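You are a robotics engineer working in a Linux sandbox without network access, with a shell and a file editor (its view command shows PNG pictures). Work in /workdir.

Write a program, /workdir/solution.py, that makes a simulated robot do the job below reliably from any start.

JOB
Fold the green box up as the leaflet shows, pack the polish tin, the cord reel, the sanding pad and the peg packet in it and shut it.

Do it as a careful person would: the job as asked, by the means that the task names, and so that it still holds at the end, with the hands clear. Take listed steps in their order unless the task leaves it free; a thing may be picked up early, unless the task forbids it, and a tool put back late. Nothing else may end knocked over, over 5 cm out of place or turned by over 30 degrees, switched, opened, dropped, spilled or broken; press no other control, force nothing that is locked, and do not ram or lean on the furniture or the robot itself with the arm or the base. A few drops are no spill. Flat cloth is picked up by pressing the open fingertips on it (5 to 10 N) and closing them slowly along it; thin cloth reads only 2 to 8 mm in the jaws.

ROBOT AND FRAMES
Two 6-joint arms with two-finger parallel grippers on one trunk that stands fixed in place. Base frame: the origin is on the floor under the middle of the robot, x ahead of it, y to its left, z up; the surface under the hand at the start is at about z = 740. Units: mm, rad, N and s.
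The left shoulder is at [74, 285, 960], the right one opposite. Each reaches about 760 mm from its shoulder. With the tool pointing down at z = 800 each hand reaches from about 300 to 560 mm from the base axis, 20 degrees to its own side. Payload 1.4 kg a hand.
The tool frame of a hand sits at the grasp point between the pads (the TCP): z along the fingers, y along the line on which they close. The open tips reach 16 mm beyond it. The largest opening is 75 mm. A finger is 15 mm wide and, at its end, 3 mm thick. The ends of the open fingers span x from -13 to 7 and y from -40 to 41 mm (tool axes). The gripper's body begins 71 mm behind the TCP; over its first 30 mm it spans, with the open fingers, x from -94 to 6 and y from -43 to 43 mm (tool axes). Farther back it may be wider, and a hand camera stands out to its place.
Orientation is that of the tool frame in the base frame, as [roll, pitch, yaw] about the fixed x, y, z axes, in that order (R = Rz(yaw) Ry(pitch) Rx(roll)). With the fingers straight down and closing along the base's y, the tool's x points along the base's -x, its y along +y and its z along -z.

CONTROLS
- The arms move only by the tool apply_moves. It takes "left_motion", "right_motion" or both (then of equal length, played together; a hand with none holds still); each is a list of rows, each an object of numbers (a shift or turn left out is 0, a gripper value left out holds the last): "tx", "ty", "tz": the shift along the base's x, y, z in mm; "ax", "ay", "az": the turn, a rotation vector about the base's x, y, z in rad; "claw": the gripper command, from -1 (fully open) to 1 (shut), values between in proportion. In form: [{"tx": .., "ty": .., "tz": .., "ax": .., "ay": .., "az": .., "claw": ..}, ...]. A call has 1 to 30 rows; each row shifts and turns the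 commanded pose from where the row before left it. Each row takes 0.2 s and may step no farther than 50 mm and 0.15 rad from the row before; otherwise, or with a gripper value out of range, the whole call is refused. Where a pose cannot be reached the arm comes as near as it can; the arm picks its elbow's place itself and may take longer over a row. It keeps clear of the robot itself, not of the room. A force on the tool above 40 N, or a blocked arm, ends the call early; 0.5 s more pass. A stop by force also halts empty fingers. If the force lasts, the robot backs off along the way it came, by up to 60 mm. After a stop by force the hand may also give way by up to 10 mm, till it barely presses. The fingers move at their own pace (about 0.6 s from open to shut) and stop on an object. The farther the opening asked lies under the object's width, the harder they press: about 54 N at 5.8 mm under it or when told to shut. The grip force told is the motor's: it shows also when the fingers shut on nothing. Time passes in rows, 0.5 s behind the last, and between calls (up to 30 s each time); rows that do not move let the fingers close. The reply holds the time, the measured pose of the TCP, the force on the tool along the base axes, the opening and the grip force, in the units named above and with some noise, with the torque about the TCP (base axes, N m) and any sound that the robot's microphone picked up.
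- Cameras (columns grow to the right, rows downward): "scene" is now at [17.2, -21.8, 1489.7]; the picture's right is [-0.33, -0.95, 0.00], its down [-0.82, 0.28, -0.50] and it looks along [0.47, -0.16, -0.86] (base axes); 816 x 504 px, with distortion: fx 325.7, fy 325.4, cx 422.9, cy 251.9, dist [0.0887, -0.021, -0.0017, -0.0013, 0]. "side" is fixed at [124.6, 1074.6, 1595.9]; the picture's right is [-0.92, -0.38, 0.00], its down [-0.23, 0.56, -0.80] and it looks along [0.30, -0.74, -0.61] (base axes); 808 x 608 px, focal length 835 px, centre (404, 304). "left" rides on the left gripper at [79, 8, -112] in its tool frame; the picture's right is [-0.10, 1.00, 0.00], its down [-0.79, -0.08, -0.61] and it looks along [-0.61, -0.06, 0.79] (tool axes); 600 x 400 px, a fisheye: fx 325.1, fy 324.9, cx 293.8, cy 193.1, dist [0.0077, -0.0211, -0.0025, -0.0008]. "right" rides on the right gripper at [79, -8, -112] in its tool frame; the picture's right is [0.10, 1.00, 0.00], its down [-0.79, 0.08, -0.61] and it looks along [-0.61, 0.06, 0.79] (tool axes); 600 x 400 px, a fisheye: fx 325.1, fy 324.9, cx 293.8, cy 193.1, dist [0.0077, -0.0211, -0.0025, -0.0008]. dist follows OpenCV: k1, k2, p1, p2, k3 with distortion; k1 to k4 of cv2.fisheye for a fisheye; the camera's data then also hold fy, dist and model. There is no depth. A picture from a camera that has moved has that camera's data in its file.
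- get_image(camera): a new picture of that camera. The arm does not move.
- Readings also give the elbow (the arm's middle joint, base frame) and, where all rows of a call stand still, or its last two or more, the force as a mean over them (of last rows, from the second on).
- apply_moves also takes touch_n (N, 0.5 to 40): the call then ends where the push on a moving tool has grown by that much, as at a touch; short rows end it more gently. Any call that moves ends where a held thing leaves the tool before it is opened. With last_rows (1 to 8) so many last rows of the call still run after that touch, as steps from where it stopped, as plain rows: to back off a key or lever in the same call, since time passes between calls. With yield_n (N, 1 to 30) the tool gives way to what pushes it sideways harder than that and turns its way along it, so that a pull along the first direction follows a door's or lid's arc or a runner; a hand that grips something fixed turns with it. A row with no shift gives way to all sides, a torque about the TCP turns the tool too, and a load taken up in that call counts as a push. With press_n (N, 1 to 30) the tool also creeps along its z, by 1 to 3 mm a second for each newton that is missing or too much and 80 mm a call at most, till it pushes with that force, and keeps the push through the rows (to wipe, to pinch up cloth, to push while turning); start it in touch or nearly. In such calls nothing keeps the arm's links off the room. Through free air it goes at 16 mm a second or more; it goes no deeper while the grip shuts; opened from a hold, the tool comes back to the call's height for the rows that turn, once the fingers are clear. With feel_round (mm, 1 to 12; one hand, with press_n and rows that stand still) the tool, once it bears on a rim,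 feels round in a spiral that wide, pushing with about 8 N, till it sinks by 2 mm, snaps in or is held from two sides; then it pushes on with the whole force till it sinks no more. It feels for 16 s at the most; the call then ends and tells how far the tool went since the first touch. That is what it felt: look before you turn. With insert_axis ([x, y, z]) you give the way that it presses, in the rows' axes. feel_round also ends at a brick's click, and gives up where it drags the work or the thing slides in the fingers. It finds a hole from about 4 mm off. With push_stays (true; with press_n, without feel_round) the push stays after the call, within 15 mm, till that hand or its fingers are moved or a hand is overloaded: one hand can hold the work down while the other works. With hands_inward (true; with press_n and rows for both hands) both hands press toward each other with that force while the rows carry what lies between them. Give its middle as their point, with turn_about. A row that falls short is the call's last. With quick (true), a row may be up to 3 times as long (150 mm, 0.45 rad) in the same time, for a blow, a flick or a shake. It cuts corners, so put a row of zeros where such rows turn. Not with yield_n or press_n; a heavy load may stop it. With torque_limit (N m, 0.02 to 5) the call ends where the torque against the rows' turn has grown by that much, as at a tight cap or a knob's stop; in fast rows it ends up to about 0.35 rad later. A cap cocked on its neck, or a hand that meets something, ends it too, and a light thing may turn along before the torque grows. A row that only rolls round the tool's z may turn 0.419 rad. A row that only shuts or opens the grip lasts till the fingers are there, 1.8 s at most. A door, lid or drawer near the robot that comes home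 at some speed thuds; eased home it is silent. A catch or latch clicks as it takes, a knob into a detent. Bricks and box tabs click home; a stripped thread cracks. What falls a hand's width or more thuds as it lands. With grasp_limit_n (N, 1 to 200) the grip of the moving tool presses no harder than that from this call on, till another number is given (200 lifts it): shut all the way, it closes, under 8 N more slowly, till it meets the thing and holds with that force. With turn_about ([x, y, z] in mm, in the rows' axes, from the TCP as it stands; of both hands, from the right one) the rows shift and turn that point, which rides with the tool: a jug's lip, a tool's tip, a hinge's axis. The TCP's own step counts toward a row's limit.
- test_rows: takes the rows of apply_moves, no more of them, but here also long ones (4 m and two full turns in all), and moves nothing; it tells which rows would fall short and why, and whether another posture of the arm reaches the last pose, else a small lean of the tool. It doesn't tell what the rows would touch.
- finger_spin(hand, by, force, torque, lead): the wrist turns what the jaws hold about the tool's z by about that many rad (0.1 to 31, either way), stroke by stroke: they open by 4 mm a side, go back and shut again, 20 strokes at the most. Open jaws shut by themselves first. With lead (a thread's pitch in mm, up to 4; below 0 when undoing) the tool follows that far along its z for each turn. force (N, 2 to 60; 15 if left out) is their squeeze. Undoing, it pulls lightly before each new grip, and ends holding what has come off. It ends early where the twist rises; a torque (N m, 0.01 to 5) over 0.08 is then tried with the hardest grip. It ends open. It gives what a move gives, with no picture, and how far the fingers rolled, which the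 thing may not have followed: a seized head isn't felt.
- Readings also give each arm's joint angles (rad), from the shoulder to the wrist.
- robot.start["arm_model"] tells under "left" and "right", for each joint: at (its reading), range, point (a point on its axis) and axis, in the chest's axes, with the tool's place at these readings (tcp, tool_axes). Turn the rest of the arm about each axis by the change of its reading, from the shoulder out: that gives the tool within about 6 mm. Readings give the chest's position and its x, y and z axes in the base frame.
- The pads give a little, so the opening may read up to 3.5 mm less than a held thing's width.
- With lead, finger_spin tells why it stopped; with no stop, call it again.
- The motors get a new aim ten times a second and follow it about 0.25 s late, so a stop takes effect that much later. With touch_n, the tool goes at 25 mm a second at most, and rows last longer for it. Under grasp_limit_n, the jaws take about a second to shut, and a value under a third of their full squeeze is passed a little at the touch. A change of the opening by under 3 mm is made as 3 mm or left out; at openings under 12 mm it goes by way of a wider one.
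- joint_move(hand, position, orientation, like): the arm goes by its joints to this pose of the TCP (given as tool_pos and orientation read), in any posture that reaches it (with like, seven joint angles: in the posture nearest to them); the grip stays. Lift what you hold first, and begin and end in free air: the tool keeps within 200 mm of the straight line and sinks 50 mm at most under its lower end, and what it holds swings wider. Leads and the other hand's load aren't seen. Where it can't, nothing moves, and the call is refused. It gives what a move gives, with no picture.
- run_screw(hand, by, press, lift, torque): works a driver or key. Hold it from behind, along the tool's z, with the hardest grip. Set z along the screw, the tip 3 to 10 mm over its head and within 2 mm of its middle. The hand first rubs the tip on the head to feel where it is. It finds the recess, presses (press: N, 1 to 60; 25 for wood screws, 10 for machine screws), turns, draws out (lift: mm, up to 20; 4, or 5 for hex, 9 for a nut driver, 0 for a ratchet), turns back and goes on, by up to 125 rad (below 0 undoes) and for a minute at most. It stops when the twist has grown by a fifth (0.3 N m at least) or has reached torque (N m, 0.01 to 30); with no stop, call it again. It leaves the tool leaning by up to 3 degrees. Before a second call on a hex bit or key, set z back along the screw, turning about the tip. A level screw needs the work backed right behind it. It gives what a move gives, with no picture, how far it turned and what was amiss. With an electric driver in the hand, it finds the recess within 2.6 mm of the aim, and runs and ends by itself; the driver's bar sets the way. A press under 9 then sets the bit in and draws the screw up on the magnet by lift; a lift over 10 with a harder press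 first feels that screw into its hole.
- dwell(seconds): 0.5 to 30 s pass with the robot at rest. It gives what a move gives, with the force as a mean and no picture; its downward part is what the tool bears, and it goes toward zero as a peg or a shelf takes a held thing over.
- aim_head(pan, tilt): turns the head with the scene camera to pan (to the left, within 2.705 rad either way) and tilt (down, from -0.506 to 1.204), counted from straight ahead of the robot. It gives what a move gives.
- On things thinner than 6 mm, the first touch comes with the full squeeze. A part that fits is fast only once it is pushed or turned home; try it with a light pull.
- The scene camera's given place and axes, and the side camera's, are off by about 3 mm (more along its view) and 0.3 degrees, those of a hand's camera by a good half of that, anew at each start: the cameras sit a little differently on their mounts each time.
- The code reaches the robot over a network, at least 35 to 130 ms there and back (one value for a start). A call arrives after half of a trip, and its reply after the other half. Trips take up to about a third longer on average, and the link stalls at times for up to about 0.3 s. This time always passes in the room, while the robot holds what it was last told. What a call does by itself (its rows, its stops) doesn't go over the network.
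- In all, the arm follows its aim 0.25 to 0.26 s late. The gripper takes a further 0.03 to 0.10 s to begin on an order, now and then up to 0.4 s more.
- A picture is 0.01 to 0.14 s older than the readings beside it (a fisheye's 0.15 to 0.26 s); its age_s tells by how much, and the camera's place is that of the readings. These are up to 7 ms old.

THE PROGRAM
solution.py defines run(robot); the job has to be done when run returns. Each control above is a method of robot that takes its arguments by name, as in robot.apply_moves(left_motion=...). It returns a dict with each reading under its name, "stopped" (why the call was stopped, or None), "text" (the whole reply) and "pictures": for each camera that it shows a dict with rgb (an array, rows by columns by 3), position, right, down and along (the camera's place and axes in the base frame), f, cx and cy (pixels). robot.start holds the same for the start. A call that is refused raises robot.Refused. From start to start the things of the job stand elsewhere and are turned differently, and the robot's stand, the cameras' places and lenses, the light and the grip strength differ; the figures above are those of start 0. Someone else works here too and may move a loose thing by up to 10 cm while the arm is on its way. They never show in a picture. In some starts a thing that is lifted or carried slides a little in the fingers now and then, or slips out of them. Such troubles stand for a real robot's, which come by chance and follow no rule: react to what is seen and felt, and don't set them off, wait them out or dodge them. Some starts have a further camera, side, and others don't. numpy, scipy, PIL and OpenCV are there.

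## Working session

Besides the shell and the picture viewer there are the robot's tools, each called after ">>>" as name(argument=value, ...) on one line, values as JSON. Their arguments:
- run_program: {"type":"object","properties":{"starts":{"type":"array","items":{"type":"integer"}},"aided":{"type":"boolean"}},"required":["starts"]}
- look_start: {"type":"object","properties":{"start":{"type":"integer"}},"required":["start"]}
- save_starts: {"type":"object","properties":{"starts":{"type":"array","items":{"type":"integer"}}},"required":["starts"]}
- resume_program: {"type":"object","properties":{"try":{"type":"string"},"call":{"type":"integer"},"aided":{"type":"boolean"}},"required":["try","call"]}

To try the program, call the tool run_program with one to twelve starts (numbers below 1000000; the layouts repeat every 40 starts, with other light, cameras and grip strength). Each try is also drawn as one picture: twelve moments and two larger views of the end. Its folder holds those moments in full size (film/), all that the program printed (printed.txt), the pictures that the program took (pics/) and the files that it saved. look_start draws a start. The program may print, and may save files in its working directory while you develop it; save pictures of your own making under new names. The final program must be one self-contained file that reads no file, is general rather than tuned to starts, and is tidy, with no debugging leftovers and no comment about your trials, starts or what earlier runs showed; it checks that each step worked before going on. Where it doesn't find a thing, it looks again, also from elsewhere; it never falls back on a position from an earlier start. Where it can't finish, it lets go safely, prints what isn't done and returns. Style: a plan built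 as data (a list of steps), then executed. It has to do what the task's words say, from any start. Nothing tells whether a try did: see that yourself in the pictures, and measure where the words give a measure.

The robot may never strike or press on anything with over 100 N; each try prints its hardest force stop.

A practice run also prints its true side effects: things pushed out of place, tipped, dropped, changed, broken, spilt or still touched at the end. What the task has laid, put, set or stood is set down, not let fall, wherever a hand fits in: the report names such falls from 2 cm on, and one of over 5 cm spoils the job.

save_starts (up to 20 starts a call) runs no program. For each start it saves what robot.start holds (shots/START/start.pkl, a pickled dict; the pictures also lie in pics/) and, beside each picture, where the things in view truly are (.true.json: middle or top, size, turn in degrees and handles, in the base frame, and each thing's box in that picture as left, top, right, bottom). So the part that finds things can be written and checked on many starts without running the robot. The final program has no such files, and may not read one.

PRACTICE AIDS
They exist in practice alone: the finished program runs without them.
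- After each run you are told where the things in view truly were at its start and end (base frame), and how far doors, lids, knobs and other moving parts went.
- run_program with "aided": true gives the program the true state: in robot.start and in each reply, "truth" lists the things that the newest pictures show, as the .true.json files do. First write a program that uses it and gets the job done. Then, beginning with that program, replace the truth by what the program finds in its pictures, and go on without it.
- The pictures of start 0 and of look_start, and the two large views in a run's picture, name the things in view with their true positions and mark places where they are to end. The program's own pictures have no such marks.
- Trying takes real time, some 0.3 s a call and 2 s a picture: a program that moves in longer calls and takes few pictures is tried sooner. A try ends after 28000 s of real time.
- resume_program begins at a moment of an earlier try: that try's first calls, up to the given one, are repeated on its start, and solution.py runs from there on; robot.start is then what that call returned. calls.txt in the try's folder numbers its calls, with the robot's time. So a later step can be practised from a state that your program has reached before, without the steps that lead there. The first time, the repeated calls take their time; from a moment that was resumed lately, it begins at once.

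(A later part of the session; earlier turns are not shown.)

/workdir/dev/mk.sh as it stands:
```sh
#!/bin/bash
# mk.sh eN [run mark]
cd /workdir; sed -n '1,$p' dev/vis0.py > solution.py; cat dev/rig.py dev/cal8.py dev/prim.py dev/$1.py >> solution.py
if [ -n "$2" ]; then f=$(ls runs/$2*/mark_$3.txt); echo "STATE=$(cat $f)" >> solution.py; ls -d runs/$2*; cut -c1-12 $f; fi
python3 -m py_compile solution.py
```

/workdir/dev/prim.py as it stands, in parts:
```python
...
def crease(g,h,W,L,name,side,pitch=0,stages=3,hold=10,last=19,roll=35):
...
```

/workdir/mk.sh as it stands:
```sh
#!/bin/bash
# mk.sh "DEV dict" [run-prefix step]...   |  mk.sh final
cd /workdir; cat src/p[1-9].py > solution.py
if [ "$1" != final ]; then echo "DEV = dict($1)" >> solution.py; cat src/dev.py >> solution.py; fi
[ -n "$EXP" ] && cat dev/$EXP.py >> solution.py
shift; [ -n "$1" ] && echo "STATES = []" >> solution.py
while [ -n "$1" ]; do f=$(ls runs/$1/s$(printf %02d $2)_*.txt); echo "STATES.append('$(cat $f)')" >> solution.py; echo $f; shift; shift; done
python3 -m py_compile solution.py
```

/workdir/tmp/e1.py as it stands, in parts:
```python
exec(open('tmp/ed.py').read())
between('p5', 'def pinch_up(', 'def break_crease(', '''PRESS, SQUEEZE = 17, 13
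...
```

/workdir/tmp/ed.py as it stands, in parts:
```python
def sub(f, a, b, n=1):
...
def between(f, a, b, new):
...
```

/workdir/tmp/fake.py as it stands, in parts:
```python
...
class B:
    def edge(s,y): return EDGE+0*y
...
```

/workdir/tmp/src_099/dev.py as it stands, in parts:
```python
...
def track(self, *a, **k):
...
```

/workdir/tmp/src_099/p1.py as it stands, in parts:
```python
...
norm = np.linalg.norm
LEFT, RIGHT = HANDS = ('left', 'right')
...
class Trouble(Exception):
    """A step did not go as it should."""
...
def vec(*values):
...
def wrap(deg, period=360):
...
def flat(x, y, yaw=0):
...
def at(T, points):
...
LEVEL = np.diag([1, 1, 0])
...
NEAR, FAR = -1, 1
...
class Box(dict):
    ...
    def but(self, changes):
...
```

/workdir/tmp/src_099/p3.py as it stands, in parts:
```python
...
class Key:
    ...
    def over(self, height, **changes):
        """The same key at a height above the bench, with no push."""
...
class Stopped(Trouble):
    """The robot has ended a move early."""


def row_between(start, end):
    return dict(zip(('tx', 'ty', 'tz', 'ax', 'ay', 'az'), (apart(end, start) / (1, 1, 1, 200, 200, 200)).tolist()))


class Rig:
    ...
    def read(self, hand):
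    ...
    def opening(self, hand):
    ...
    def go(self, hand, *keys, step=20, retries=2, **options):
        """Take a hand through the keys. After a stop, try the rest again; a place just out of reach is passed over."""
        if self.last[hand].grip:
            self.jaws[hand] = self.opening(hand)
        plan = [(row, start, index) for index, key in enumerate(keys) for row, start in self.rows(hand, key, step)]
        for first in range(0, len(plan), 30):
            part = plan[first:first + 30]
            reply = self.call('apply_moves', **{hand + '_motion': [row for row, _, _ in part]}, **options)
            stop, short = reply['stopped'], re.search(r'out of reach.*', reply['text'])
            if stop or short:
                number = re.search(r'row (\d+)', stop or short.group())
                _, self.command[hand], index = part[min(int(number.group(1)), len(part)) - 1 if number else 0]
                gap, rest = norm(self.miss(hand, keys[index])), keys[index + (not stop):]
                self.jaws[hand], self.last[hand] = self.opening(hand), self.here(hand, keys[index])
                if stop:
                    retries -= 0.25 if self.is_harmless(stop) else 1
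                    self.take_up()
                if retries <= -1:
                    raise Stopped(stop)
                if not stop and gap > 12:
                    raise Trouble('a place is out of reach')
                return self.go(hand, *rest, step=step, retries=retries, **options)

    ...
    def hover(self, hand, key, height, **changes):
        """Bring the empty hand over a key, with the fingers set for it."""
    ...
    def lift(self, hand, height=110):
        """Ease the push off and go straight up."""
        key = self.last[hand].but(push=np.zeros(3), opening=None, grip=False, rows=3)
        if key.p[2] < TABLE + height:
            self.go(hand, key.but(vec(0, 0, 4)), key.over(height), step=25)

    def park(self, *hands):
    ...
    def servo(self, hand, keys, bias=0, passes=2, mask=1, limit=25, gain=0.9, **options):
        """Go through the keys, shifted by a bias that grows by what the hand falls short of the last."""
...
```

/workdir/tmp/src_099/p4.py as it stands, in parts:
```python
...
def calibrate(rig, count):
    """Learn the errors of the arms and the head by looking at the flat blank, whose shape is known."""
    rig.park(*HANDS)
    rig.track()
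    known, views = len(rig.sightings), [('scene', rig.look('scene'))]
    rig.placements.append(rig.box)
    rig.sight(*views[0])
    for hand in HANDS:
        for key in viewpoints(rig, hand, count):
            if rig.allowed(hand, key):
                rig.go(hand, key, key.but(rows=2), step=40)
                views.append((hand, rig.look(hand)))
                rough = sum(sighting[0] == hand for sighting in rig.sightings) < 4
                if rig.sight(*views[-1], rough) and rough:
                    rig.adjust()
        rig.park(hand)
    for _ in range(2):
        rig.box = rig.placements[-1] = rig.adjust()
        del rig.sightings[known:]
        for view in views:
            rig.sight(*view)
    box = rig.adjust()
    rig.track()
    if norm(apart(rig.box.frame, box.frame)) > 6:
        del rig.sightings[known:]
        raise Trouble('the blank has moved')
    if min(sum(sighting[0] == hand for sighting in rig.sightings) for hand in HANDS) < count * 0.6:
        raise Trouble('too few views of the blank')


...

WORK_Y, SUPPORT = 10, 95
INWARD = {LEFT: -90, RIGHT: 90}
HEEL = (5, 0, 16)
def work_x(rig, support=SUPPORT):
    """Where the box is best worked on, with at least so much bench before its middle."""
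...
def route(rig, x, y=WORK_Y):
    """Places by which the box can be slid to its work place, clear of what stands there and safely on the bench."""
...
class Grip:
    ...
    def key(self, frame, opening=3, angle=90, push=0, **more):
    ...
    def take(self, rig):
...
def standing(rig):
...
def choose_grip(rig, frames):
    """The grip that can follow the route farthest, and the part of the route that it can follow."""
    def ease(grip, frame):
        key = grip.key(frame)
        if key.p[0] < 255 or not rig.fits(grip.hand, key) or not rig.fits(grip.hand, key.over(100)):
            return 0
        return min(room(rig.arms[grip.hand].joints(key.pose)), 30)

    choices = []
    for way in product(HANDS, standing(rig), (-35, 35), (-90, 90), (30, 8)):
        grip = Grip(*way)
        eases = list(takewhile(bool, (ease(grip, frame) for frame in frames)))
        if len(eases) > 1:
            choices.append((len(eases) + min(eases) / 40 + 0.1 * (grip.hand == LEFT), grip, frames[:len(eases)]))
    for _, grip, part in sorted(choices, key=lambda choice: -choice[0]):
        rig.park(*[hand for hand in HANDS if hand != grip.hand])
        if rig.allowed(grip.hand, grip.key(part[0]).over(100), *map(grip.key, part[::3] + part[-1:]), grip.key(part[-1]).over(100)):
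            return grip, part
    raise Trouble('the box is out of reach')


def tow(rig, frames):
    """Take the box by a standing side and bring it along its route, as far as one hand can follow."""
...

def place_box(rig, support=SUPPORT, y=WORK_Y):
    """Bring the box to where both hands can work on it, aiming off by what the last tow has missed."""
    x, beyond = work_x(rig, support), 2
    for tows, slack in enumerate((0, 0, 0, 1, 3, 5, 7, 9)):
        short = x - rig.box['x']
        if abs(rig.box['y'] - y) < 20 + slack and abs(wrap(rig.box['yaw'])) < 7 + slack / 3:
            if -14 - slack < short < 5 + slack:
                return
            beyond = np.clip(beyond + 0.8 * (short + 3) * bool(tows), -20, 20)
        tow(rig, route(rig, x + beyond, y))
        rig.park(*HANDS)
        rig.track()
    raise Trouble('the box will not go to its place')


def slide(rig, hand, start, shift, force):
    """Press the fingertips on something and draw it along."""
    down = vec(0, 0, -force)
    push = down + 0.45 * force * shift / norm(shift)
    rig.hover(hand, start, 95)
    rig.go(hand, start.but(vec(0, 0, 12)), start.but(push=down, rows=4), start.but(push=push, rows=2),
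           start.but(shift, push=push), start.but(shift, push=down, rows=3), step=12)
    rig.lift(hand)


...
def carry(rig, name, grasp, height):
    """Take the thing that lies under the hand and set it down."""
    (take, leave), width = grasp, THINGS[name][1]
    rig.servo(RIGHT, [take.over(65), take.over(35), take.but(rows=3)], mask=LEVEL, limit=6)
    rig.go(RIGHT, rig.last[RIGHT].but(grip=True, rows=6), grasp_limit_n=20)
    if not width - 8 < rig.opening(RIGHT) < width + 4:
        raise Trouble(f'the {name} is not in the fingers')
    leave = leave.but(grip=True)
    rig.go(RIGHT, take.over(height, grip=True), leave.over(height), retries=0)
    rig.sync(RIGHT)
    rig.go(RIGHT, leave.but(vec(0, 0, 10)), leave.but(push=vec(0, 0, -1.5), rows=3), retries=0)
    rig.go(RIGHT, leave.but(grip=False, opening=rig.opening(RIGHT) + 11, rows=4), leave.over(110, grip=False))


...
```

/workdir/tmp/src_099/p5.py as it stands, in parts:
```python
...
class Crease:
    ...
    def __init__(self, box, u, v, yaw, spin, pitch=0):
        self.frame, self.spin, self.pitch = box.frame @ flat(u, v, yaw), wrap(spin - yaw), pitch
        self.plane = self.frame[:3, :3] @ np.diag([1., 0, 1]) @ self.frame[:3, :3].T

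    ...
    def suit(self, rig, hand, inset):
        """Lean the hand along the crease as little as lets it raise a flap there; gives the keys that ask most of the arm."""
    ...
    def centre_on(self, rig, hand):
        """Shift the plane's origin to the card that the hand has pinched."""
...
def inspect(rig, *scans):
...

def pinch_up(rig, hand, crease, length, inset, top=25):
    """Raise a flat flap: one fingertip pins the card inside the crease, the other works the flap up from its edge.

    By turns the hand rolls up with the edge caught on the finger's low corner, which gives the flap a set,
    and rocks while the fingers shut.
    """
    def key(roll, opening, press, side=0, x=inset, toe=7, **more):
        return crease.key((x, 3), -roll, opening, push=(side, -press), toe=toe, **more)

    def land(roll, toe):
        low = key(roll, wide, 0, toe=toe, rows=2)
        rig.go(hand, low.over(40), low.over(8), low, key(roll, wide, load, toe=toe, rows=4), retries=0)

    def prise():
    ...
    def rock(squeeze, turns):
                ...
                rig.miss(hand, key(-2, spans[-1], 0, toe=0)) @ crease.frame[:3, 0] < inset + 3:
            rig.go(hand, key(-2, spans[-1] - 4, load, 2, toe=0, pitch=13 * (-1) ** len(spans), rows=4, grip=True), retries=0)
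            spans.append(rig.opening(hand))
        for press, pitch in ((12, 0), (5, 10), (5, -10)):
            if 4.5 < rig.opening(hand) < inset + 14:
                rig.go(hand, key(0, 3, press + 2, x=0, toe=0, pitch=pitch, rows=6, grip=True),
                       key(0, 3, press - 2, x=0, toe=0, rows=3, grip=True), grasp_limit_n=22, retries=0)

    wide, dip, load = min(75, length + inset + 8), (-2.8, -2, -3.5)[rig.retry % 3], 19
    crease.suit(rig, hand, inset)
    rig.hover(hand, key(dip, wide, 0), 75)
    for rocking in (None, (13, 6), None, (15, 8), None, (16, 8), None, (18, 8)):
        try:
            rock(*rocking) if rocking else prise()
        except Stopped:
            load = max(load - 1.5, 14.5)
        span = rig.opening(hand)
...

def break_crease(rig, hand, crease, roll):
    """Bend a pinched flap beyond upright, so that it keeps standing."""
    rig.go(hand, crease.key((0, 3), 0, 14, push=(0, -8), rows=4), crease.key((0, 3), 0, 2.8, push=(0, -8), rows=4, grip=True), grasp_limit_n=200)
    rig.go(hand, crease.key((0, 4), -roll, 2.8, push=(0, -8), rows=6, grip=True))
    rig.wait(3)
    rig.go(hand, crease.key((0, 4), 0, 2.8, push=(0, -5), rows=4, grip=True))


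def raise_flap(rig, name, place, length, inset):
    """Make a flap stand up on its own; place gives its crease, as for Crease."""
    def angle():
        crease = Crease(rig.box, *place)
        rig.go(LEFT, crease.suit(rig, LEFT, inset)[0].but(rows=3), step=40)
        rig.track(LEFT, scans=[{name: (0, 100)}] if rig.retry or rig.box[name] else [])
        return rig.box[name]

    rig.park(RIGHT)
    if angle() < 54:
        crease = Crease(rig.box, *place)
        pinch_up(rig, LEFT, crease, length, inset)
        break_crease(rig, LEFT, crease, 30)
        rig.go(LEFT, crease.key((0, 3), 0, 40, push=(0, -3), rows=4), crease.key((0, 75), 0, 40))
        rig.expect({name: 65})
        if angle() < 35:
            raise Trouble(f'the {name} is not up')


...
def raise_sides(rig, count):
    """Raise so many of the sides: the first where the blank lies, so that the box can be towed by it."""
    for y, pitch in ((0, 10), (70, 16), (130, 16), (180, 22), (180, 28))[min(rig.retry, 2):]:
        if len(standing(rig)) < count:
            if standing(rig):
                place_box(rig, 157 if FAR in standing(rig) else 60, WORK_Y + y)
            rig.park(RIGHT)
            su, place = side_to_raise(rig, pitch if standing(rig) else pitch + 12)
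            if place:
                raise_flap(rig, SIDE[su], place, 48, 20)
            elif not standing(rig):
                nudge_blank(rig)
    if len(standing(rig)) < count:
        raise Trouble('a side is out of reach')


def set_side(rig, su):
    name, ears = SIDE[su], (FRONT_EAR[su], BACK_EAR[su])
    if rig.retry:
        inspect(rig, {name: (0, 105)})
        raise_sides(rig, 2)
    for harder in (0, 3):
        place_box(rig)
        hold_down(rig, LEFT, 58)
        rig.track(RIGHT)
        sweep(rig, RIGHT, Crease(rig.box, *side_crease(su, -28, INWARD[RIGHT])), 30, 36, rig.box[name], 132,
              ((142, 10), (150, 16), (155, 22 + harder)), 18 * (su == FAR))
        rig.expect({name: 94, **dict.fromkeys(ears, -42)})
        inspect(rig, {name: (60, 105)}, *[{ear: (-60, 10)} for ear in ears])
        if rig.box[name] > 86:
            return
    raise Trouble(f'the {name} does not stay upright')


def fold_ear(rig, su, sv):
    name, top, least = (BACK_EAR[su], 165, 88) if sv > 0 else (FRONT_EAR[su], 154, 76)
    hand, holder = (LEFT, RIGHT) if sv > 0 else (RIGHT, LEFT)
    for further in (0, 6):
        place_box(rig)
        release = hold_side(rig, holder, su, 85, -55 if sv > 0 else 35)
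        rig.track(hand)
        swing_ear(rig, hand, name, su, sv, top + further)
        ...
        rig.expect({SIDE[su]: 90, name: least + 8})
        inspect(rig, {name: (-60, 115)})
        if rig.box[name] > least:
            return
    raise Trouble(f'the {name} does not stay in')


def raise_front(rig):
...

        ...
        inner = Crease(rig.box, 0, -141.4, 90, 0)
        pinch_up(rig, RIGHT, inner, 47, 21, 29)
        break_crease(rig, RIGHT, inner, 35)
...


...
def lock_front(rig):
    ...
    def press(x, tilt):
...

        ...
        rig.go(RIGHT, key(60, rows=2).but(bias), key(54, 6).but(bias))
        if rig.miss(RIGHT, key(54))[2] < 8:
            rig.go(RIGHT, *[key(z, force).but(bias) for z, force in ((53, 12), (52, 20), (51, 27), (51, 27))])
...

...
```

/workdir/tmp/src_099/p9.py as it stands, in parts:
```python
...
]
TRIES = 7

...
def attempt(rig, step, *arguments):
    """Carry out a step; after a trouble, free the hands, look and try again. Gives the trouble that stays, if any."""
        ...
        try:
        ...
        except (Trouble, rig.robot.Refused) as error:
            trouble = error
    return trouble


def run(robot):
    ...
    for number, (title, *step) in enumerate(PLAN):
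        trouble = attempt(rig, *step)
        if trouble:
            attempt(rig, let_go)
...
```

View /workdir/tmp/v.png

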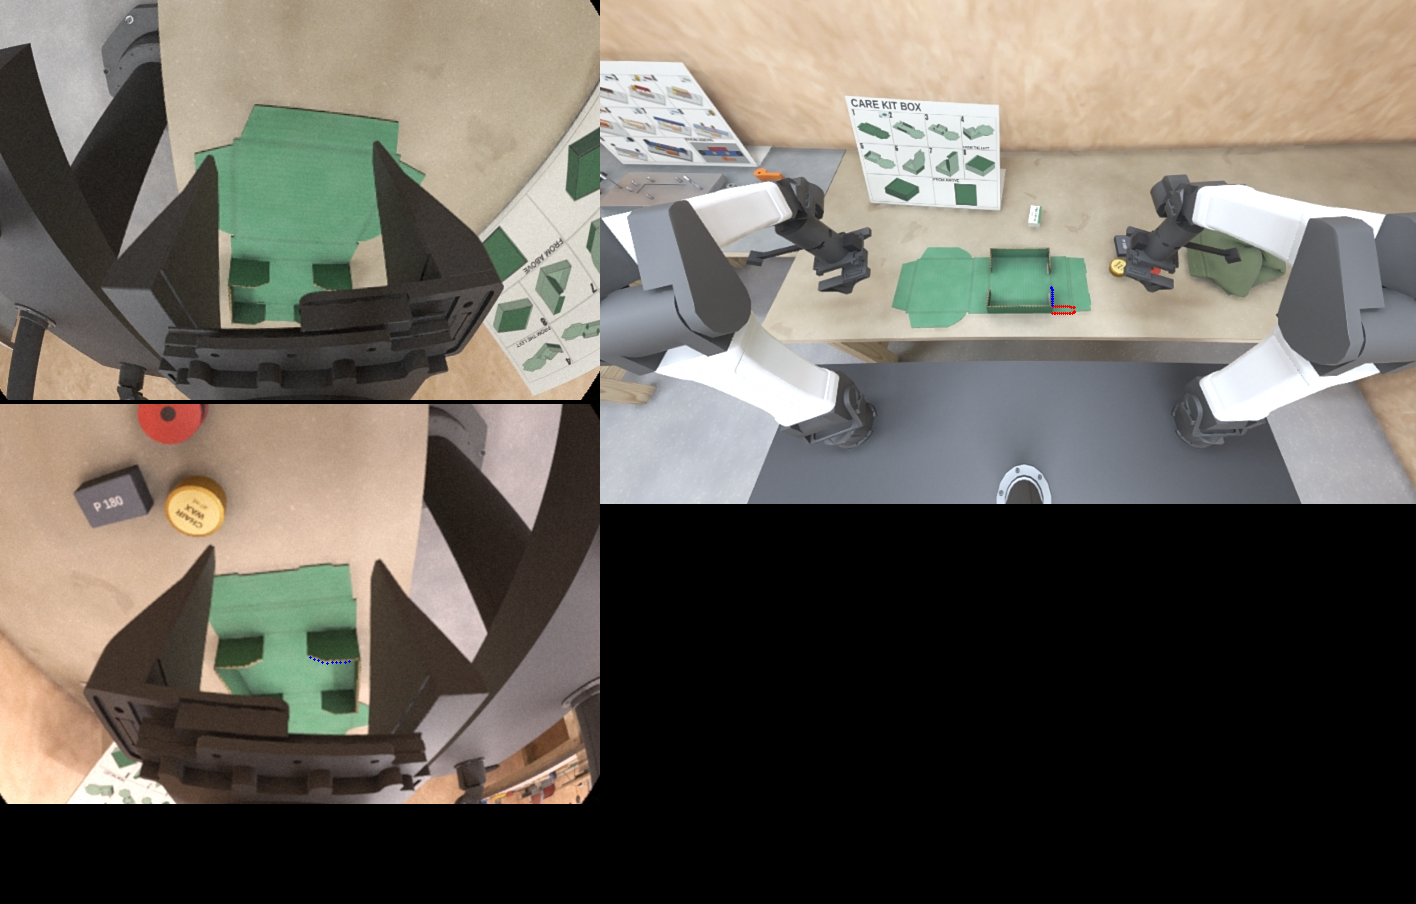

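```bash
cd /workdir; cat > tmp/e101.py <<'E'
exec(open('tmp/ed.py').read())
sub('p3','''    """The robot has ended a move early."""
''','''    """The robot has ended a move early."""


class OutOfReach(Trouble):
    """No arm gets to where it is needed."""
''')
sub('p3',"raise Trouble('a place is out of reach')","raise OutOfReach('a place is out of reach')")
sub('p3','''        """Ease the push off and go straight up."""''','''        """Ease the push off and go straight up, as far as the arm reaches."""''')
sub('p3','''            self.go(hand, key.but(vec(0, 0, 4)), key.over(height), step=25)''','''            with suppress(OutOfReach):
                self.go(hand, key.but(vec(0, 0, 4)), key.over(height), step=25)''')
sub('p4',"raise Trouble('the box is out of reach')","raise OutOfReach('the box is out of reach')")
sub('p4',"< count * 0.6:","< count * 0.6 - 0.4 * rig.retry:")
between('p4','def place_box','def slide','''def place_box(rig, support=SUPPORT, y=WORK_Y):
    """Bring the box to where both hands can work on it, aiming off by what the last tow has missed."""
    def placed(slack):
        return -14 - slack < x - rig.box['x'] < 5 + slack and abs(rig.box['y'] - y) < 20 + slack and \\
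            abs(wrap(rig.box['yaw'])) < 7 + slack / 3

    x, beyond = work_x(rig, support), 2
    for slack in (0, 0, 0, 1, 3, 5, 7, 9):
        if placed(slack):
            return
        try:
            tow(rig, route(rig, x + beyond, y))
        except OutOfReach:
            if rig.last[LEFT].grip or rig.last[RIGHT].grip or not placed(9):
                raise
            return
        rig.park(*HANDS)
        rig.track()
        if abs(rig.box['y'] - y) < 30 and abs(wrap(rig.box['yaw'])) < 10:
            beyond = np.clip(beyond + 0.8 * (x - rig.box['x'] + 3), -20, 20)
    raise Trouble('the box will not go to its place')


''')
sub('p4',"WORK_Y, SUPPORT = 10, 95","WORK_Y, SUPPORT = 10, 95\nOVERHANG = {NEAR: SUPPORT, FAR: 62}")
sub('p4','''    rig.servo(RIGHT, [take.over(65), take.over(35), take.but(rows=3)], mask=LEVEL, limit=6)
''','''    rig.go(RIGHT, take.over(65), take.over(35), take.but(rows=3))
    miss = rig.miss(RIGHT, take)
    if miss[2] < -7:
        rig.go(RIGHT, take.over(75))
        raise Trouble(f'the fingers do not get down beside the {name}')
    if norm(miss[:2]) > 2:
        rig.go(RIGHT, take.but(np.clip(0.9 * LEVEL @ miss, -6, 6), rows=3))
''')
sub('p5','''        self.frame, self.spin, self.pitch = box.frame @ flat(u, v, yaw), wrap(spin - yaw), pitch
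        self.plane''','''        self.place, self.spin, self.pitch = flat(u, v, yaw), wrap(spin - yaw), pitch
        self.follow(box)

    def follow(self, box):
        self.frame = box.frame @ self.place
        self.plane''')
sub('p5',"def pinch_up(rig, hand, crease, length, inset, top=25):","def pinch_up(rig, hand, name, crease, length, inset, top=25):")
sub('p5','''    and rocks while the fingers shut.
''','''    and rocks while the fingers shut. Both drag the blank a little, so it is looked at anew each time.
''')
between('p5','    wide, dip, load = min(75','def break_crease','''    wide, load, origin = min(75, length + inset + 8), 19, rig.box.frame
    crease.suit(rig, hand, inset)
    for turn in range(8):
        dip = (-2.8, -2, -3.5)[(rig.retry + turn // 2) % 3]
        rig.hover(hand, key(dip, wide, 0), 75)
        try:
            rock(min(12.5 + 0.7 * (turn + rig.retry), 18), 6 + 2 * (turn > 1)) if turn % 2 else prise()
        except Stopped:
            load = max(load - 1.5, 14.5)
        span = rig.opening(hand)
        if 1.2 < span < 14:
            return crease.centre_on(rig, hand)
        loose = rig.last[hand].but(grip=False, opening=min(span + 12, wide), push=vec(0, 0, -5), rows=3)
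        rig.go(hand, loose, loose.over(25, rows=2), key(0, wide, 0).over(100), key(0, wide, 0).over(100, rows=3), grasp_limit_n=200)
        rig.track(hand, scans=[{name: (0, 70)}])
        crease.follow(rig.box)
        x, y, _ = at(crease.frame, (inset - wide - 4, 0, 0))
        if turn and (norm((rig.box.frame - origin)[:2, 3]) > 15 or x < rig.bench.edge(y)):
            break
    raise Trouble('the flap has not come up')


''')
sub('p5',"pinch_up(rig, LEFT, crease, length, inset)","pinch_up(rig, LEFT, name, crease, length, inset)")
sub('p5',"pinch_up(rig, RIGHT, inner, 47, 21, 29)","pinch_up(rig, RIGHT, 'inner wall', inner, 47, 21, 29)")
sub('p5',"[min(rig.retry, 2):]:","[rig.retry % 3:]:")
sub('p5',"place_box(rig, 157 if FAR in standing(rig) else 60, WORK_Y + y)","place_box(rig, 157 if FAR in standing(rig) else SUPPORT_FOR[FAR], WORK_Y + y)")
sub('p4',"OVERHANG = ","SUPPORT_FOR = ")
sub('p5','''    for harder in (0, 3):
        place_box(rig)''','''    for harder in (0, 3):
        place_box(rig, SUPPORT_FOR[su])''')
sub('p5','''    for further in (0, 6):
        place_box(rig)''','''    for further in (0, 6):
        place_box(rig, SUPPORT_FOR[su])''')
sub('p5','''        inspect(rig, {name: (-60, 115)})
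''','''        inspect(rig, {name: (-60, 115)})
        if abs(rig.box[name]) < 15:
            # In line with its side, an ear cannot be told from the edge of the flat wall beside it.
            inspect(rig, {name: (15, 115)})
''')
sub('p5',"if rig.miss(RIGHT, key(54))[2] < 8:","if rig.miss(RIGHT, key(54))[2] < 10.5:")
sub('p9',"TRIES = 7","TRIES = 8")
sub('p9','''            trouble = error
''','''            trouble = error
            print(f"Trouble after {rig.reading['time']:.0f} s: {trouble}")
''')
sub('p9','''        trouble = attempt(rig, *step)
''','''        print(f"{rig.reading['time']:.0f} s: {title}")
        trouble = attempt(rig, *step)
''')
sub('p9','''print(f"Trouble after {rig.reading['time']:.0f} s: {trouble}")''','''print(f"{rig.reading['time']:.0f} s:   {trouble}")''')
E
python3 tmp/e101.py; grep -n "NEAR, FAR\|FAR, NEAR" src/p1.py; python3 tmp/fake.py "((385,10,0),)" | head -20; sed -n '/^def fit_box/,/^def scan_folds/p' src/p2.py
```

```text
184:NEAR, FAR = -1, 1
220:for su in (NEAR, FAR):
(385, 10, 0) time 687
     ('raise one side', 'l') -34.8 joint 5 [-66. -40. 100.]
     ('raise the other side', 'l') -30.1 joint 5 [ 86. -40.   4.]
def fit_box(views, box, spread, reaches=(6, 3, 2)):
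    """Fit the values named in spread to the edges; gives the box, each value's error and the share of edges found."""
    names, x = list(spread), np.zeros(len(spread))

    def moved(x):
        return box.but({name: box[name] + d for name, d in zip(names, x)})

    for reach in reaches:
        scales = [max(1, 300 / norm(view.eye - box.frame[:3, 3])) for view in views]
        seen = [find_edges(view, moved(x), reach * k) for view, k in zip(views, scales)]

        def residuals(x):
            return np.concatenate([np.sum((view.pixels(moved(x).place(index, point)) - px) * way, 1) / k
                                   for view, k, (index, point, way, px, _) in zip(views, scales, seen)])
        x, information = settle(residuals, x, vec(*spread.values()), reach / 4)
    share = np.sum(np.abs(residuals(x)) < 1) / max(30, sum(edges[-1] for edges in seen))
    return moved(x), dict(zip(names, np.sqrt(np.diag(inv(information))))), share


def family(name):
    return [name] + [grandchild for child in NAMES if PANELS[child].parent == name for grandchild in family(child)]


def scan_folds(views, box, ranges):
```

```bash
cd /workdir; cp -r src tmp/src_101; ./mk.sh "save=1,tries=7,trace=('pinch_up','tow','carry','raise_lid','draw_nearer','nudge_blank')"; rm -rf runs/0[0-8]*/pics; df -h /workdir | tail -1
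```

```text
/dev/vda        252G  6.2G   75G   8% /
```

>>> run_program(starts=[188,165,151,152,153,154,156,158,159,185,187,175], aided=true)

```text
start 188: the program ran to its end; ended at 1600 s after 863 calls; force stops 0; side effects: none; picture: runs/101_start188/film.png
truly, at the start (base frame, mm): green box middle [491.0, 173.0, 741.0], turned 3.0 degrees; polish tin middle [475.0, -63.0, 750.0], turned -75.0 degrees; green box inside top [491.0, 175.0, 743.0], turned 3.0 degrees; cord reel middle [475.0, -148.0, 751.0], turned 164.0 degrees; sanding pad middle [600.0, -211.0, 750.0], turned 0.0 degrees; peg packet middle [692.0, -67.0, 750.0], turned 105.0 degrees; green box left side middle [381.0, 168.0, 741.0], turned to 0.0 degrees (shut 90.0, open 0.0); green box left front ear middle [387.0, 55.0, 741.0], turned to -0.0 degrees (shut 90.0, open 0.0); green box left back ear middle [375.0, 278.0, 741.0], turned to 0.0 degrees (shut 90.0, open 0.0); green box inner wall middle [500.0, 9.0, 741.0], turned to 0.0 degrees (shut 90.0, open 0.0); green box front wall middle [497.0, 63.0, 741.0], turned to -0.0 degrees (shut 90.0, open 0.0); green box wall top middle [499.0, 36.0, 741.0], turned to -0.0 degrees (shut 90.0, open 0.0); green box back wall middle [486.0, 284.0, 741.0], turned to -0.0 degrees (shut 90.0, open 0.0); green box left lid wing middle [379.0, 387.0, 741.0], turned to 0.0 degrees (shut 90.0, open 0.0); green box right side middle [602.0, 179.0, 741.0], turned to 0.0 degrees (shut 90.0, open 0.0); green box lid middle [480.0, 389.0, 741.0], turned to 0.0 degrees (shut 90.0, open 0.0)
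truly, at the end (base frame, mm): green box middle [439.0, 12.0, 741.0], turned 2.0 degrees; polish tin middle [398.0, 44.0, 753.0], turned -75.0 degrees; green box inside top [439.0, 14.0, 743.0], turned 2.0 degrees; cord reel middle [483.0, -24.0, 754.0], turned 169.0 degrees; sanding pad middle [468.0, 48.0, 753.0], turned -2.0 degrees; peg packet middle [409.0, -29.0, 753.0], turned 2.0 degrees; green box left back ear middle [377.0, 93.0, 766.0], turned to 89.4 degrees (shut 90.0, open 0.0); green box back wall middle [436.0, 99.0, 766.0], turned to 87.5 degrees (shut 90.0, open 0.0); green box left front ear middle [386.0, -74.0, 766.0], turned to 89.6 degrees (shut 90.0, open 0.0); green box wall top middle [443.0, -72.0, 789.0], turned to 92.4 degrees (shut 90.0, open 0.0); green work shorts middle [602.0, -614.0, 768.0], its own corners (two of the hem, then the upper outer ends) [[659.0, -560.0, 741.0], [640.0, -709.0, 741.0], [594.0, -649.0, 764.0], [537.0, -476.0, 742.0]], the middle of its top edge [605.0, -535.0, 766.0], 22% lying open; green box front wall middle [443.0, -75.0, 766.0], turned to 89.4 degrees (shut 90.0, open 0.0); green box inner wall middle [443.0, -68.0, 766.0], turned to 86.7 degrees (shut 90.0, open 0.0); green box right back ear middle [495.0, 98.0, 765.0], turned to 89.4 degrees (shut 90.0, open 0.0); green box lid flap middle [443.0, -63.0, 763.0], turned to 84.9 degrees (shut 90.0, open 0.0); green box left lid wing middle [360.0, 13.0, 768.0], turned to 96.9 degrees (shut 90.0, open 0.0)
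truly, parts that move: green box left side turns from 90 (shut) to 0 (open) degrees: 0 at the start, 0 to 160.1 on the way, 89.8 at the end; green box left front ear turns from 90 (shut) to 0 (open) degrees: -0 at the start, -75.8 to 145.7 on the way, 89.6 at the end; green box left back ear turns from 90 (shut) to 0 (open) degrees: 0 at the start, -75.8 to 156.9 on the way, 89.4 at the end; green box inner wall turns from 90 (shut) to 0 (open) degrees: 0 at the start, -1.1 to 111.3 on the way, 86.7 at the end; green box front wall turns from 90 (shut) to 0 (open) degrees: -0 at the start, -0.2 to 90.5 on the way, 89.4 at the end; green box wall top turns from 90 (shut) to 0 (open) degrees: -0 at the start, -0 to 104.8 on the way, 92.4 at the end; green box back wall turns from 90 (shut) to 0 (open) degrees: -0 at the start, -0.4 to 90.6 on the way, 87.5 at the end; green box left lid wing turns from 90 (shut) to 0 (open) degrees: 0 at the start, 0 to 170.1 on the way, 96.9 at the end
94 s:   the fingers do not get down beside the polish tin

start 165: the program ran to its end; ended at 1472 s after 820 calls; force stops 0; side effects: none; picture: runs/101_start165/film.png
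truly, at the start (base frame, mm): green box middle [301.0, 270.0, 741.0], turned -10.0 degrees; polish tin middle [435.0, -77.0, 750.0], turned 142.0 degrees; green box inside top [301.0, 272.0, 743.0], turned -10.0 degrees; cord reel middle [338.0, -93.0, 751.0], turned -70.0 degrees; sanding pad middle [286.0, 9.0, 750.0], turned -18.0 degrees; peg packet middle [385.0, -195.0, 750.0], turned 112.0 degrees; green box front wall middle [282.0, 161.0, 741.0], turned to -0.0 degrees (shut 90.0, open 0.0); green box right side middle [410.0, 252.0, 741.0], turned to 0.0 degrees (shut 90.0, open 0.0); green work shorts middle [402.0, -514.0, 768.0], its own corners (two of the hem, then the upper outer ends) [[459.0, -460.0, 741.0], [440.0, -609.0, 741.0], [394.0, -548.0, 764.0], [337.0, -376.0, 742.0]], the middle of its top edge [406.0, -435.0, 766.0], 22% lying open; green box right front ear middle [391.0, 141.0, 741.0], turned to -0.0 degrees (shut 90.0, open 0.0); green box wall top middle [277.0, 134.0, 741.0], turned to -0.0 degrees (shut 90.0, open 0.0); green box inner wall middle [273.0, 107.0, 741.0], turned to 0.0 degrees (shut 90.0, open 0.0); green box left side middle [192.0, 289.0, 741.0], turned to 0.0 degrees (shut 90.0, open 0.0); green box back wall middle [319.0, 379.0, 741.0], turned to -0.0 degrees (shut 90.0, open 0.0); green box left front ear middle [173.0, 178.0, 741.0], turned to -0.0 degrees (shut 90.0, open 0.0); green box right back ear middle [428.0, 360.0, 741.0], turned to 0.0 degrees (shut 90.0, open 0.0)
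truly, at the end (base frame, mm): green box middle [388.0, 22.0, 741.0], turned 2.0 degrees; polish tin middle [343.0, 54.0, 753.0], turned 145.0 degrees; green box inside top [388.0, 24.0, 743.0], turned 2.0 degrees; cord reel middle [423.0, -14.0, 754.0], turned -67.0 degrees; sanding pad middle [415.0, 58.0, 753.0], turned 0.0 degrees; peg packet middle [357.0, -19.0, 753.0], turned -177.0 degrees; green work shorts middle [402.0, -514.0, 768.0], its own corners (two of the hem, then the upper outer ends) [[459.0, -460.0, 741.0], [440.0, -609.0, 741.0], [394.0, -548.0, 764.0], [337.0, -376.0, 742.0]], the middle of its top edge [406.0, -435.0, 766.0], 22% lying open; green box left back ear middle [325.0, 103.0, 765.0], turned to 89.4 degrees (shut 90.0, open 0.0); green box back wall middle [384.0, 110.0, 766.0], turned to 87.3 degrees (shut 90.0, open 0.0); box leaflet middle [635.0, 346.0, 873.0], turned -97.0 degrees; green box right back ear middle [444.0, 108.0, 766.0], turned to 89.4 degrees (shut 90.0, open 0.0); green box left front ear middle [334.0, -64.0, 766.0], turned to 89.6 degrees (shut 90.0, open 0.0); green box wall top middle [391.0, -62.0, 789.0], turned to 92.7 degrees (shut 90.0, open 0.0); green box front wall middle [391.0, -65.0, 766.0], turned to 89.4 degrees (shut 90.0, open 0.0); green box inner wall middle [391.0, -58.0, 766.0], turned to 86.4 degrees (shut 90.0, open 0.0); green box lid flap middle [391.0, -53.0, 771.0], turned to 87.2 degrees (shut 90.0, open 0.0)
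truly, parts that move: green box front wall turns from 90 (shut) to 0 (open) degrees: -0 at the start, -0.2 to 90.5 on the way, 89.4 at the end; green box right side turns from 90 (shut) to 0 (open) degrees: 0 at the start, 0 to 159.9 on the way, 89.8 at the end; green box right front ear turns from 90 (shut) to 0 (open) degrees: -0 at the start, -75.1 to 153.2 on the way, 89.6 at the end; green box wall top turns from 90 (shut) to 0 (open) degrees: -0 at the start, -0 to 104.7 on the way, 92.7 at the end; green box inner wall turns from 90 (shut) to 0 (open) degrees: 0 at the start, -1.3 to 110.6 on the way, 86.4 at the end; green box left side turns from 90 (shut) to 0 (open) degrees: 0 at the start, 0 to 159.6 on the way, 90 at the end; green box back wall turns from 90 (shut) to 0 (open) degrees: -0 at the start, -0.9 to 90.6 on the way, 87.3 at the end; green box left front ear turns from 90 (shut) to 0 (open) degrees: -0 at the start, -74.2 to 152.3 on the way, 89.6 at the end

start 151: the program ran to its end; ended at 1438 s after 803 calls; force stops 0; side effects: none; picture: runs/101_start151/film.png
truly, at the start (base frame, mm): green box middle [394.0, 138.0, 741.0], turned 6.0 degrees; polish tin middle [342.0, -131.0, 750.0], turned 19.0 degrees; green box inside top [394.0, 140.0, 743.0], turned 6.0 degrees; cord reel middle [561.0, -57.0, 751.0], turned -148.0 degrees; sanding pad middle [668.0, -77.0, 750.0], turned 2.0 degrees; peg packet middle [436.0, -174.0, 750.0], turned -61.0 degrees; green box left side middle [284.0, 126.0, 741.0], turned to 0.0 degrees (shut 90.0, open 0.0); green box left front ear middle [297.0, 14.0, 741.0], turned to -0.0 degrees (shut 90.0, open 0.0); green box inner wall middle [413.0, -26.0, 741.0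], turned to 0.0 degrees (shut 90.0, open 0.0); green box left back ear middle [272.0, 235.0, 741.0], turned to 0.0 degrees (shut 90.0, open 0.0); green box wall top middle [409.0, 1.0, 741.0], turned to -0.0 degrees (shut 90.0, open 0.0); green box front wall middle [406.0, 28.0, 741.0], turned to -0.0 degrees (shut 90.0, open 0.0); green box back wall middle [381.0, 248.0, 741.0], turned to -0.0 degrees (shut 90.0, open 0.0); green box left lid wing middle [269.0, 345.0, 741.0], turned to 0.0 degrees (shut 90.0, open 0.0); green box right side middle [504.0, 151.0, 741.0], turned to 0.0 degrees (shut 90.0, open 0.0); green box lid middle [370.0, 353.0, 741.0], turned to 0.0 degrees (shut 90.0, open 0.0)
truly, at the end (base frame, mm): green box middle [384.0, 12.0, 741.0], turned 1.0 degrees; polish tin middle [343.0, 41.0, 753.0], turned 21.0 degrees; green box inside top [384.0, 14.0, 743.0], turned 1.0 degrees; cord reel middle [422.0, -23.0, 754.0], turned -146.0 degrees; sanding pad middle [416.0, 48.0, 753.0], turned 0.0 degrees; peg packet middle [353.0, -28.0, 753.0], turned 1.0 degrees; green work shorts middle [502.0, -564.0, 768.0], its own corners (two of the hem, then the upper outer ends) [[559.0, -510.0, 741.0], [540.0, -659.0, 741.0], [494.0, -599.0, 764.0], [437.0, -426.0, 742.0]], the middle of its top edge [505.0, -485.0, 766.0], 22% lying open; green box left back ear middle [324.0, 95.0, 765.0], turned to 89.5 degrees (shut 90.0, open 0.0); green box back wall middle [383.0, 99.0, 766.0], turned to 87.5 degrees (shut 90.0, open 0.0); green box left front ear middle [328.0, -72.0, 765.0], turned to 89.6 degrees (shut 90.0, open 0.0); green box wall top middle [385.0, -72.0, 789.0], turned to 92.9 degrees (shut 90.0, open 0.0); green box right back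 ear middle [442.0, 96.0, 766.0], turned to 89.4 degrees (shut 90.0, open 0.0); green box front wall middle [385.0, -75.0, 766.0], turned to 89.4 degrees (shut 90.0, open 0.0); green box inner wall middle [385.0, -68.0, 766.0], turned to 86.2 degrees (shut 90.0, open 0.0); green box lid flap middle [385.0, -63.0, 763.0], turned to 84.9 degrees (shut 90.0, open 0.0); green box right front ear middle [442.0, -71.0, 766.0], turned to 89.6 degrees (shut 90.0, open 0.0)
truly, parts that move: green box left side turns from 90 (shut) to 0 (open) degrees: 0 at the start, 0 to 159.5 on the way, 90.5 at the end; green box left front ear turns from 90 (shut) to 0 (open) degrees: -0 at the start, -74.1 to 149 on the way, 89.6 at the end; green box inner wall turns from 90 (shut) to 0 (open) degrees: 0 at the start, -1 to 110.8 on the way, 86.2 at the end; green box left back ear turns from 90 (shut) to 0 (open) degrees: 0 at the start, -74.1 to 159.5 on the way, 89.5 at the end; green box wall top turns from 90 (shut) to 0 (open) degrees: -0 at the start, -0 to 104 on the way, 92.9 at the end; green box front wall turns from 90 (shut) to 0 (open) degrees: -0 at the start, -0.2 to 90.5 on the way, 89.4 at the end; green box back wall turns from 90 (shut) to 0 (open) degrees: -0 at the start, -0.5 to 90.7 on the way, 87.5 at the end; green box left lid wing turns from 90 (shut) to 0 (open) degrees: 0 at the start, 0 to 167.8 on the way, 95.5 at the end

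start 152: the program ran to its end; ended at 772 s after 482 calls; force stops 2, the hardest at 40 N; side effects: none; picture: runs/101_start152/film.png
truly, at the start (base frame, mm): green box middle [475.0, 267.0, 741.0], turned -4.0 degrees; polish tin middle [404.0, -123.0, 750.0], turned -72.0 degrees; green box inside top [475.0, 269.0, 743.0], turned -4.0 degrees; cord reel middle [577.0, -147.0, 751.0], turned -13.0 degrees; sanding pad middle [372.0, -14.0, 750.0], turned 94.0 degrees; peg packet middle [295.0, -20.0, 750.0], turned -66.0 degrees; green box left side middle [365.0, 275.0, 741.0], turned to 0.0 degrees (shut 90.0, open 0.0); green box left front ear middle [358.0, 162.0, 741.0], turned to -0.0 degrees (shut 90.0, open 0.0); green box front wall middle [468.0, 157.0, 741.0], turned to -0.0 degrees (shut 90.0, open 0.0); green box left back ear middle [372.0, 385.0, 741.0], turned to 0.0 degrees (shut 90.0, open 0.0); green box wall top middle [466.0, 130.0, 741.0], turned to -0.0 degrees (shut 90.0, open 0.0); green box back wall middle [483.0, 378.0, 741.0], turned to -0.0 degrees (shut 90.0, open 0.0); green box inner wall middle [465.0, 103.0, 741.0], turned to 0.0 degrees (shut 90.0, open 0.0); green box right side middle [586.0, 260.0, 741.0], turned to 0.0 degrees (shut 90.0, open 0.0); green box right front ear middle [578.0, 148.0, 741.0], turned to -0.0 degrees (shut 90.0, open 0.0); green box left lid wing middle [389.0, 493.0, 741.0], turned to 0.0 degrees (shut 90.0, open 0.0)
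truly, at the end (base frame, mm): green box middle [362.0, 286.0, 741.0], turned -8.0 degrees; polish tin middle [484.0, -362.0, 750.0], turned -78.0 degrees; green box inside top [362.0, 287.0, 743.0], turned -8.0 degrees; cord reel middle [536.0, -288.0, 751.0], turned -5.0 degrees; sanding pad middle [358.0, -348.0, 750.0], turned 0.0 degrees; peg packet middle [429.0, -289.0, 750.0], turned 180.0 degrees; green box left side middle [253.0, 301.0, 742.0], turned to 0.1 degrees (shut 90.0, open 0.0); green box left back ear middle [268.0, 411.0, 742.0], turned to 1.3 degrees (shut 90.0, open 0.0); green box back wall middle [378.0, 395.0, 742.0], turned to 0.1 degrees (shut 90.0, open 0.0); green box left front ear middle [237.0, 190.0, 742.0], turned to 0.4 degrees (shut 90.0, open 0.0); green box front wall middle [346.0, 176.0, 742.0], turned to 0.1 degrees (shut 90.0, open 0.0); green box left lid wing middle [294.0, 517.0, 742.0], turned to 0.2 degrees (shut 90.0, open 0.0); green box wall top middle [343.0, 149.0, 742.0], turned to -0.0 degrees (shut 90.0, open 0.0); green box lid middle [393.0, 500.0, 742.0], turned to -0.1 degrees (shut 90.0, open 0.0); green box right side middle [472.0, 270.0, 742.0], turned to 0.3 degrees (shut 90.0, open 0.0); green box inner wall middle [339.0, 122.0, 742.0], turned to -0.0 degrees (shut 90.0, open 0.0)
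truly, parts that move: green box left side turns from 90 (shut) to 0 (open) degrees: 0 at the start, 0 to 3.2 on the way, 0.1 at the end; green box left front ear turns from 90 (shut) to 0 (open) degrees: -0 at the start, -0 to 0.4 on the way, 0.4 at the end; green box front wall turns from 90 (shut) to 0 (open) degrees: -0 at the start, -0 to 0.4 on the way, 0.1 at the end; green box left back ear turns from 90 (shut) to 0 (open) degrees: 0 at the start, 0 to 1.5 on the way, 1.3 at the end; green box wall top turns from 90 (shut) to 0 (open) degrees: -0 at the start, -0 to -0 on the way, -0 at the end; green box back wall turns from 90 (shut) to 0 (open) degrees: -0 at the start, -0 to 0.2 on the way, 0.1 at the end; green box inner wall turns from 90 (shut) to 0 (open) degrees: 0 at the start, 0 to 0 on the way, -0 at the end; green box right side turns from 90 (shut) to 0 (open) degrees: 0 at the start, 0 to 0.3 on the way, 0.3 at the end
95 s:   stopped in row 4 (right hand): the held thing left the tool; the commanded pose is now the measured one
161 s:   stopped in row 4 (right hand): the held thing left the tool; the commanded pose is now the measured one
268 s:   the flap has not come up
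354 s:   the flap has not come up
411 s:   the flap has not come up
495 s:   the flap has not come up
583 s:   the flap has not come up
680 s:   the flap has not come up
772 s:   the flap has not come up

start 153: the program ran to its end; ended at 1395 s after 777 calls; force stops 0; side effects: none; picture: runs/101_start153/film.png
truly, at the start (base frame, mm): green box middle [513.0, 72.0, 741.0], turned 27.0 degrees; polish tin middle [441.0, -151.0, 750.0], turned -88.0 degrees; green box inside top [513.0, 74.0, 743.0], turned 27.0 degrees; cord reel middle [567.0, -348.0, 751.0], turned -76.0 degrees; sanding pad middle [458.0, -376.0, 750.0], turned -150.0 degrees; peg packet middle [648.0, -152.0, 750.0], turned -148.0 degrees; green box left back ear middle [365.0, 121.0, 741.0], turned to 0.0 degrees (shut 90.0, open 0.0); green box left side middle [415.0, 22.0, 741.0], turned to 0.0 degrees (shut 90.0, open 0.0); green box left lid wing middle [325.0, 223.0, 741.0], turned to 0.0 degrees (shut 90.0, open 0.0); green box back wall middle [464.0, 171.0, 741.0], turned to -0.0 degrees (shut 90.0, open 0.0); green box left front ear middle [466.0, -78.0, 741.0], turned to -0.0 degrees (shut 90.0, open 0.0); green box lid middle [416.0, 265.0, 741.0], turned to 0.0 degrees (shut 90.0, open 0.0); green work shorts middle [552.0, -664.0, 768.0], its own corners (two of the hem, then the upper outer ends) [[609.0, -610.0, 741.0], [590.0, -759.0, 741.0], [544.0, -699.0, 764.0], [487.0, -526.0, 742.0]], the middle of its top edge [555.0, -585.0, 766.0], 22% lying open; green box front wall middle [563.0, -27.0, 741.0], turned to -0.0 degrees (shut 90.0, open 0.0); green box lid flap middle [371.0, 355.0, 741.0], turned to 0.0 degrees (shut 90.0, open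 0.0); green box wall top middle [576.0, -51.0, 741.0], turned to -0.0 degrees (shut 90.0, open 0.0)
truly, at the end (base frame, mm): green box middle [396.0, 12.0, 741.0], turned 1.0 degrees; polish tin middle [352.0, 44.0, 753.0], turned -87.0 degrees; green box inside top [396.0, 13.0, 743.0], turned 1.0 degrees; cord reel middle [436.0, -24.0, 754.0], turned -75.0 degrees; sanding pad middle [428.0, 49.0, 753.0], turned -179.0 degrees; peg packet middle [368.0, -29.0, 753.0], turned -179.0 degrees; green box left back ear middle [335.0, 94.0, 766.0], turned to 89.4 degrees (shut 90.0, open 0.0); green box back wall middle [395.0, 99.0, 766.0], turned to 87.4 degrees (shut 90.0, open 0.0); green box left front ear middle [340.0, -73.0, 766.0], turned to 89.6 degrees (shut 90.0, open 0.0); green box wall top middle [398.0, -72.0, 789.0], turned to 92.5 degrees (shut 90.0, open 0.0); green box front wall middle [398.0, -75.0, 766.0], turned to 89.4 degrees (shut 90.0, open 0.0); green box right back ear middle [454.0, 96.0, 766.0], turned to 89.4 degrees (shut 90.0, open 0.0); green work shorts middle [552.0, -664.0, 768.0], its own corners (two of the hem, then the upper outer ends) [[609.0, -610.0, 741.0], [590.0, -759.0, 741.0], [544.0, -699.0, 764.0], [487.0, -526.0, 742.0]], the middle of its top edge [555.0, -585.0, 766.0], 22% lying open; green box inner wall middle [398.0, -68.0, 766.0], turned to 86.6 degrees (shut 90.0, open 0.0); green box lid flap middle [397.0, -64.0, 771.0], turned to 87.2 degrees (shut 90.0, open 0.0); green box right front ear middle [455.0, -71.0, 766.0], turned to 89.6 degrees (shut 90.0, open 0.0)
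truly, parts that move: green box left back ear turns from 90 (shut) to 0 (open) degrees: 0 at the start, -35.3 to 162.2 on the way, 89.4 at the end; green box left side turns from 90 (shut) to 0 (open) degrees: 0 at the start, 0 to 148.7 on the way, 89.7 at the end; green box left lid wing turns from 90 (shut) to 0 (open) degrees: 0 at the start, 0 to 168.9 on the way, 96.7 at the end; green box back wall turns from 90 (shut) to 0 (open) degrees: -0 at the start, -0.2 to 90.7 on the way, 87.4 at the end; green box left front ear turns from 90 (shut) to 0 (open) degrees: -0 at the start, -35.3 to 150.5 on the way, 89.6 at the end; green box lid turns from 90 (shut) to 0 (open) degrees: 0 at the start, -0.7 to 92.3 on the way, 92.3 at the end; green box front wall turns from 90 (shut) to 0 (open) degrees: -0 at the start, -0.2 to 90.5 on the way, 89.4 at the end; green box lid flap turns from 90 (shut) to 0 (open) degrees: 0 at the start, 0 to 156.3 on the way, 87.2 at the end

start 154: the program ran to its end; ended at 1332 s after 749 calls; force stops 0; side effects: none; picture: runs/101_start154/film.png
truly, at the start (base frame, mm): green box middle [386.0, 184.0, 741.0], turned -8.0 degrees; polish tin middle [491.0, -195.0, 750.0], turned 94.0 degrees; green box inside top [387.0, 186.0, 743.0], turned -8.0 degrees; cord reel middle [385.0, -249.0, 751.0], turned -43.0 degrees; sanding pad middle [347.0, -160.0, 750.0], turned -99.0 degrees; peg packet middle [562.0, -327.0, 750.0], turned 106.0 degrees; green box left front ear middle [262.0, 88.0, 741.0], turned to -0.0 degrees (shut 90.0, open 0.0); green box front wall middle [371.0, 75.0, 741.0], turned to -0.0 degrees (shut 90.0, open 0.0); green box wall top middle [368.0, 47.0, 741.0], turned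 to -0.0 degrees (shut 90.0, open 0.0); green box inner wall middle [364.0, 21.0, 741.0], turned to 0.0 degrees (shut 90.0, open 0.0); green box left side middle [277.0, 199.0, 741.0], turned to 0.0 degrees (shut 90.0, open 0.0); green box right front ear middle [481.0, 58.0, 741.0], turned to -0.0 degrees (shut 90.0, open 0.0); green box right side middle [496.0, 169.0, 741.0], turned to 0.0 degrees (shut 90.0, open 0.0); green box left back ear middle [292.0, 309.0, 741.0], turned to 0.0 degrees (shut 90.0, open 0.0); green box back wall middle [401.0, 294.0, 741.0], turned to -0.0 degrees (shut 90.0, open 0.0); green box right back ear middle [511.0, 279.0, 741.0], turned to 0.0 degrees (shut 90.0, open 0.0)
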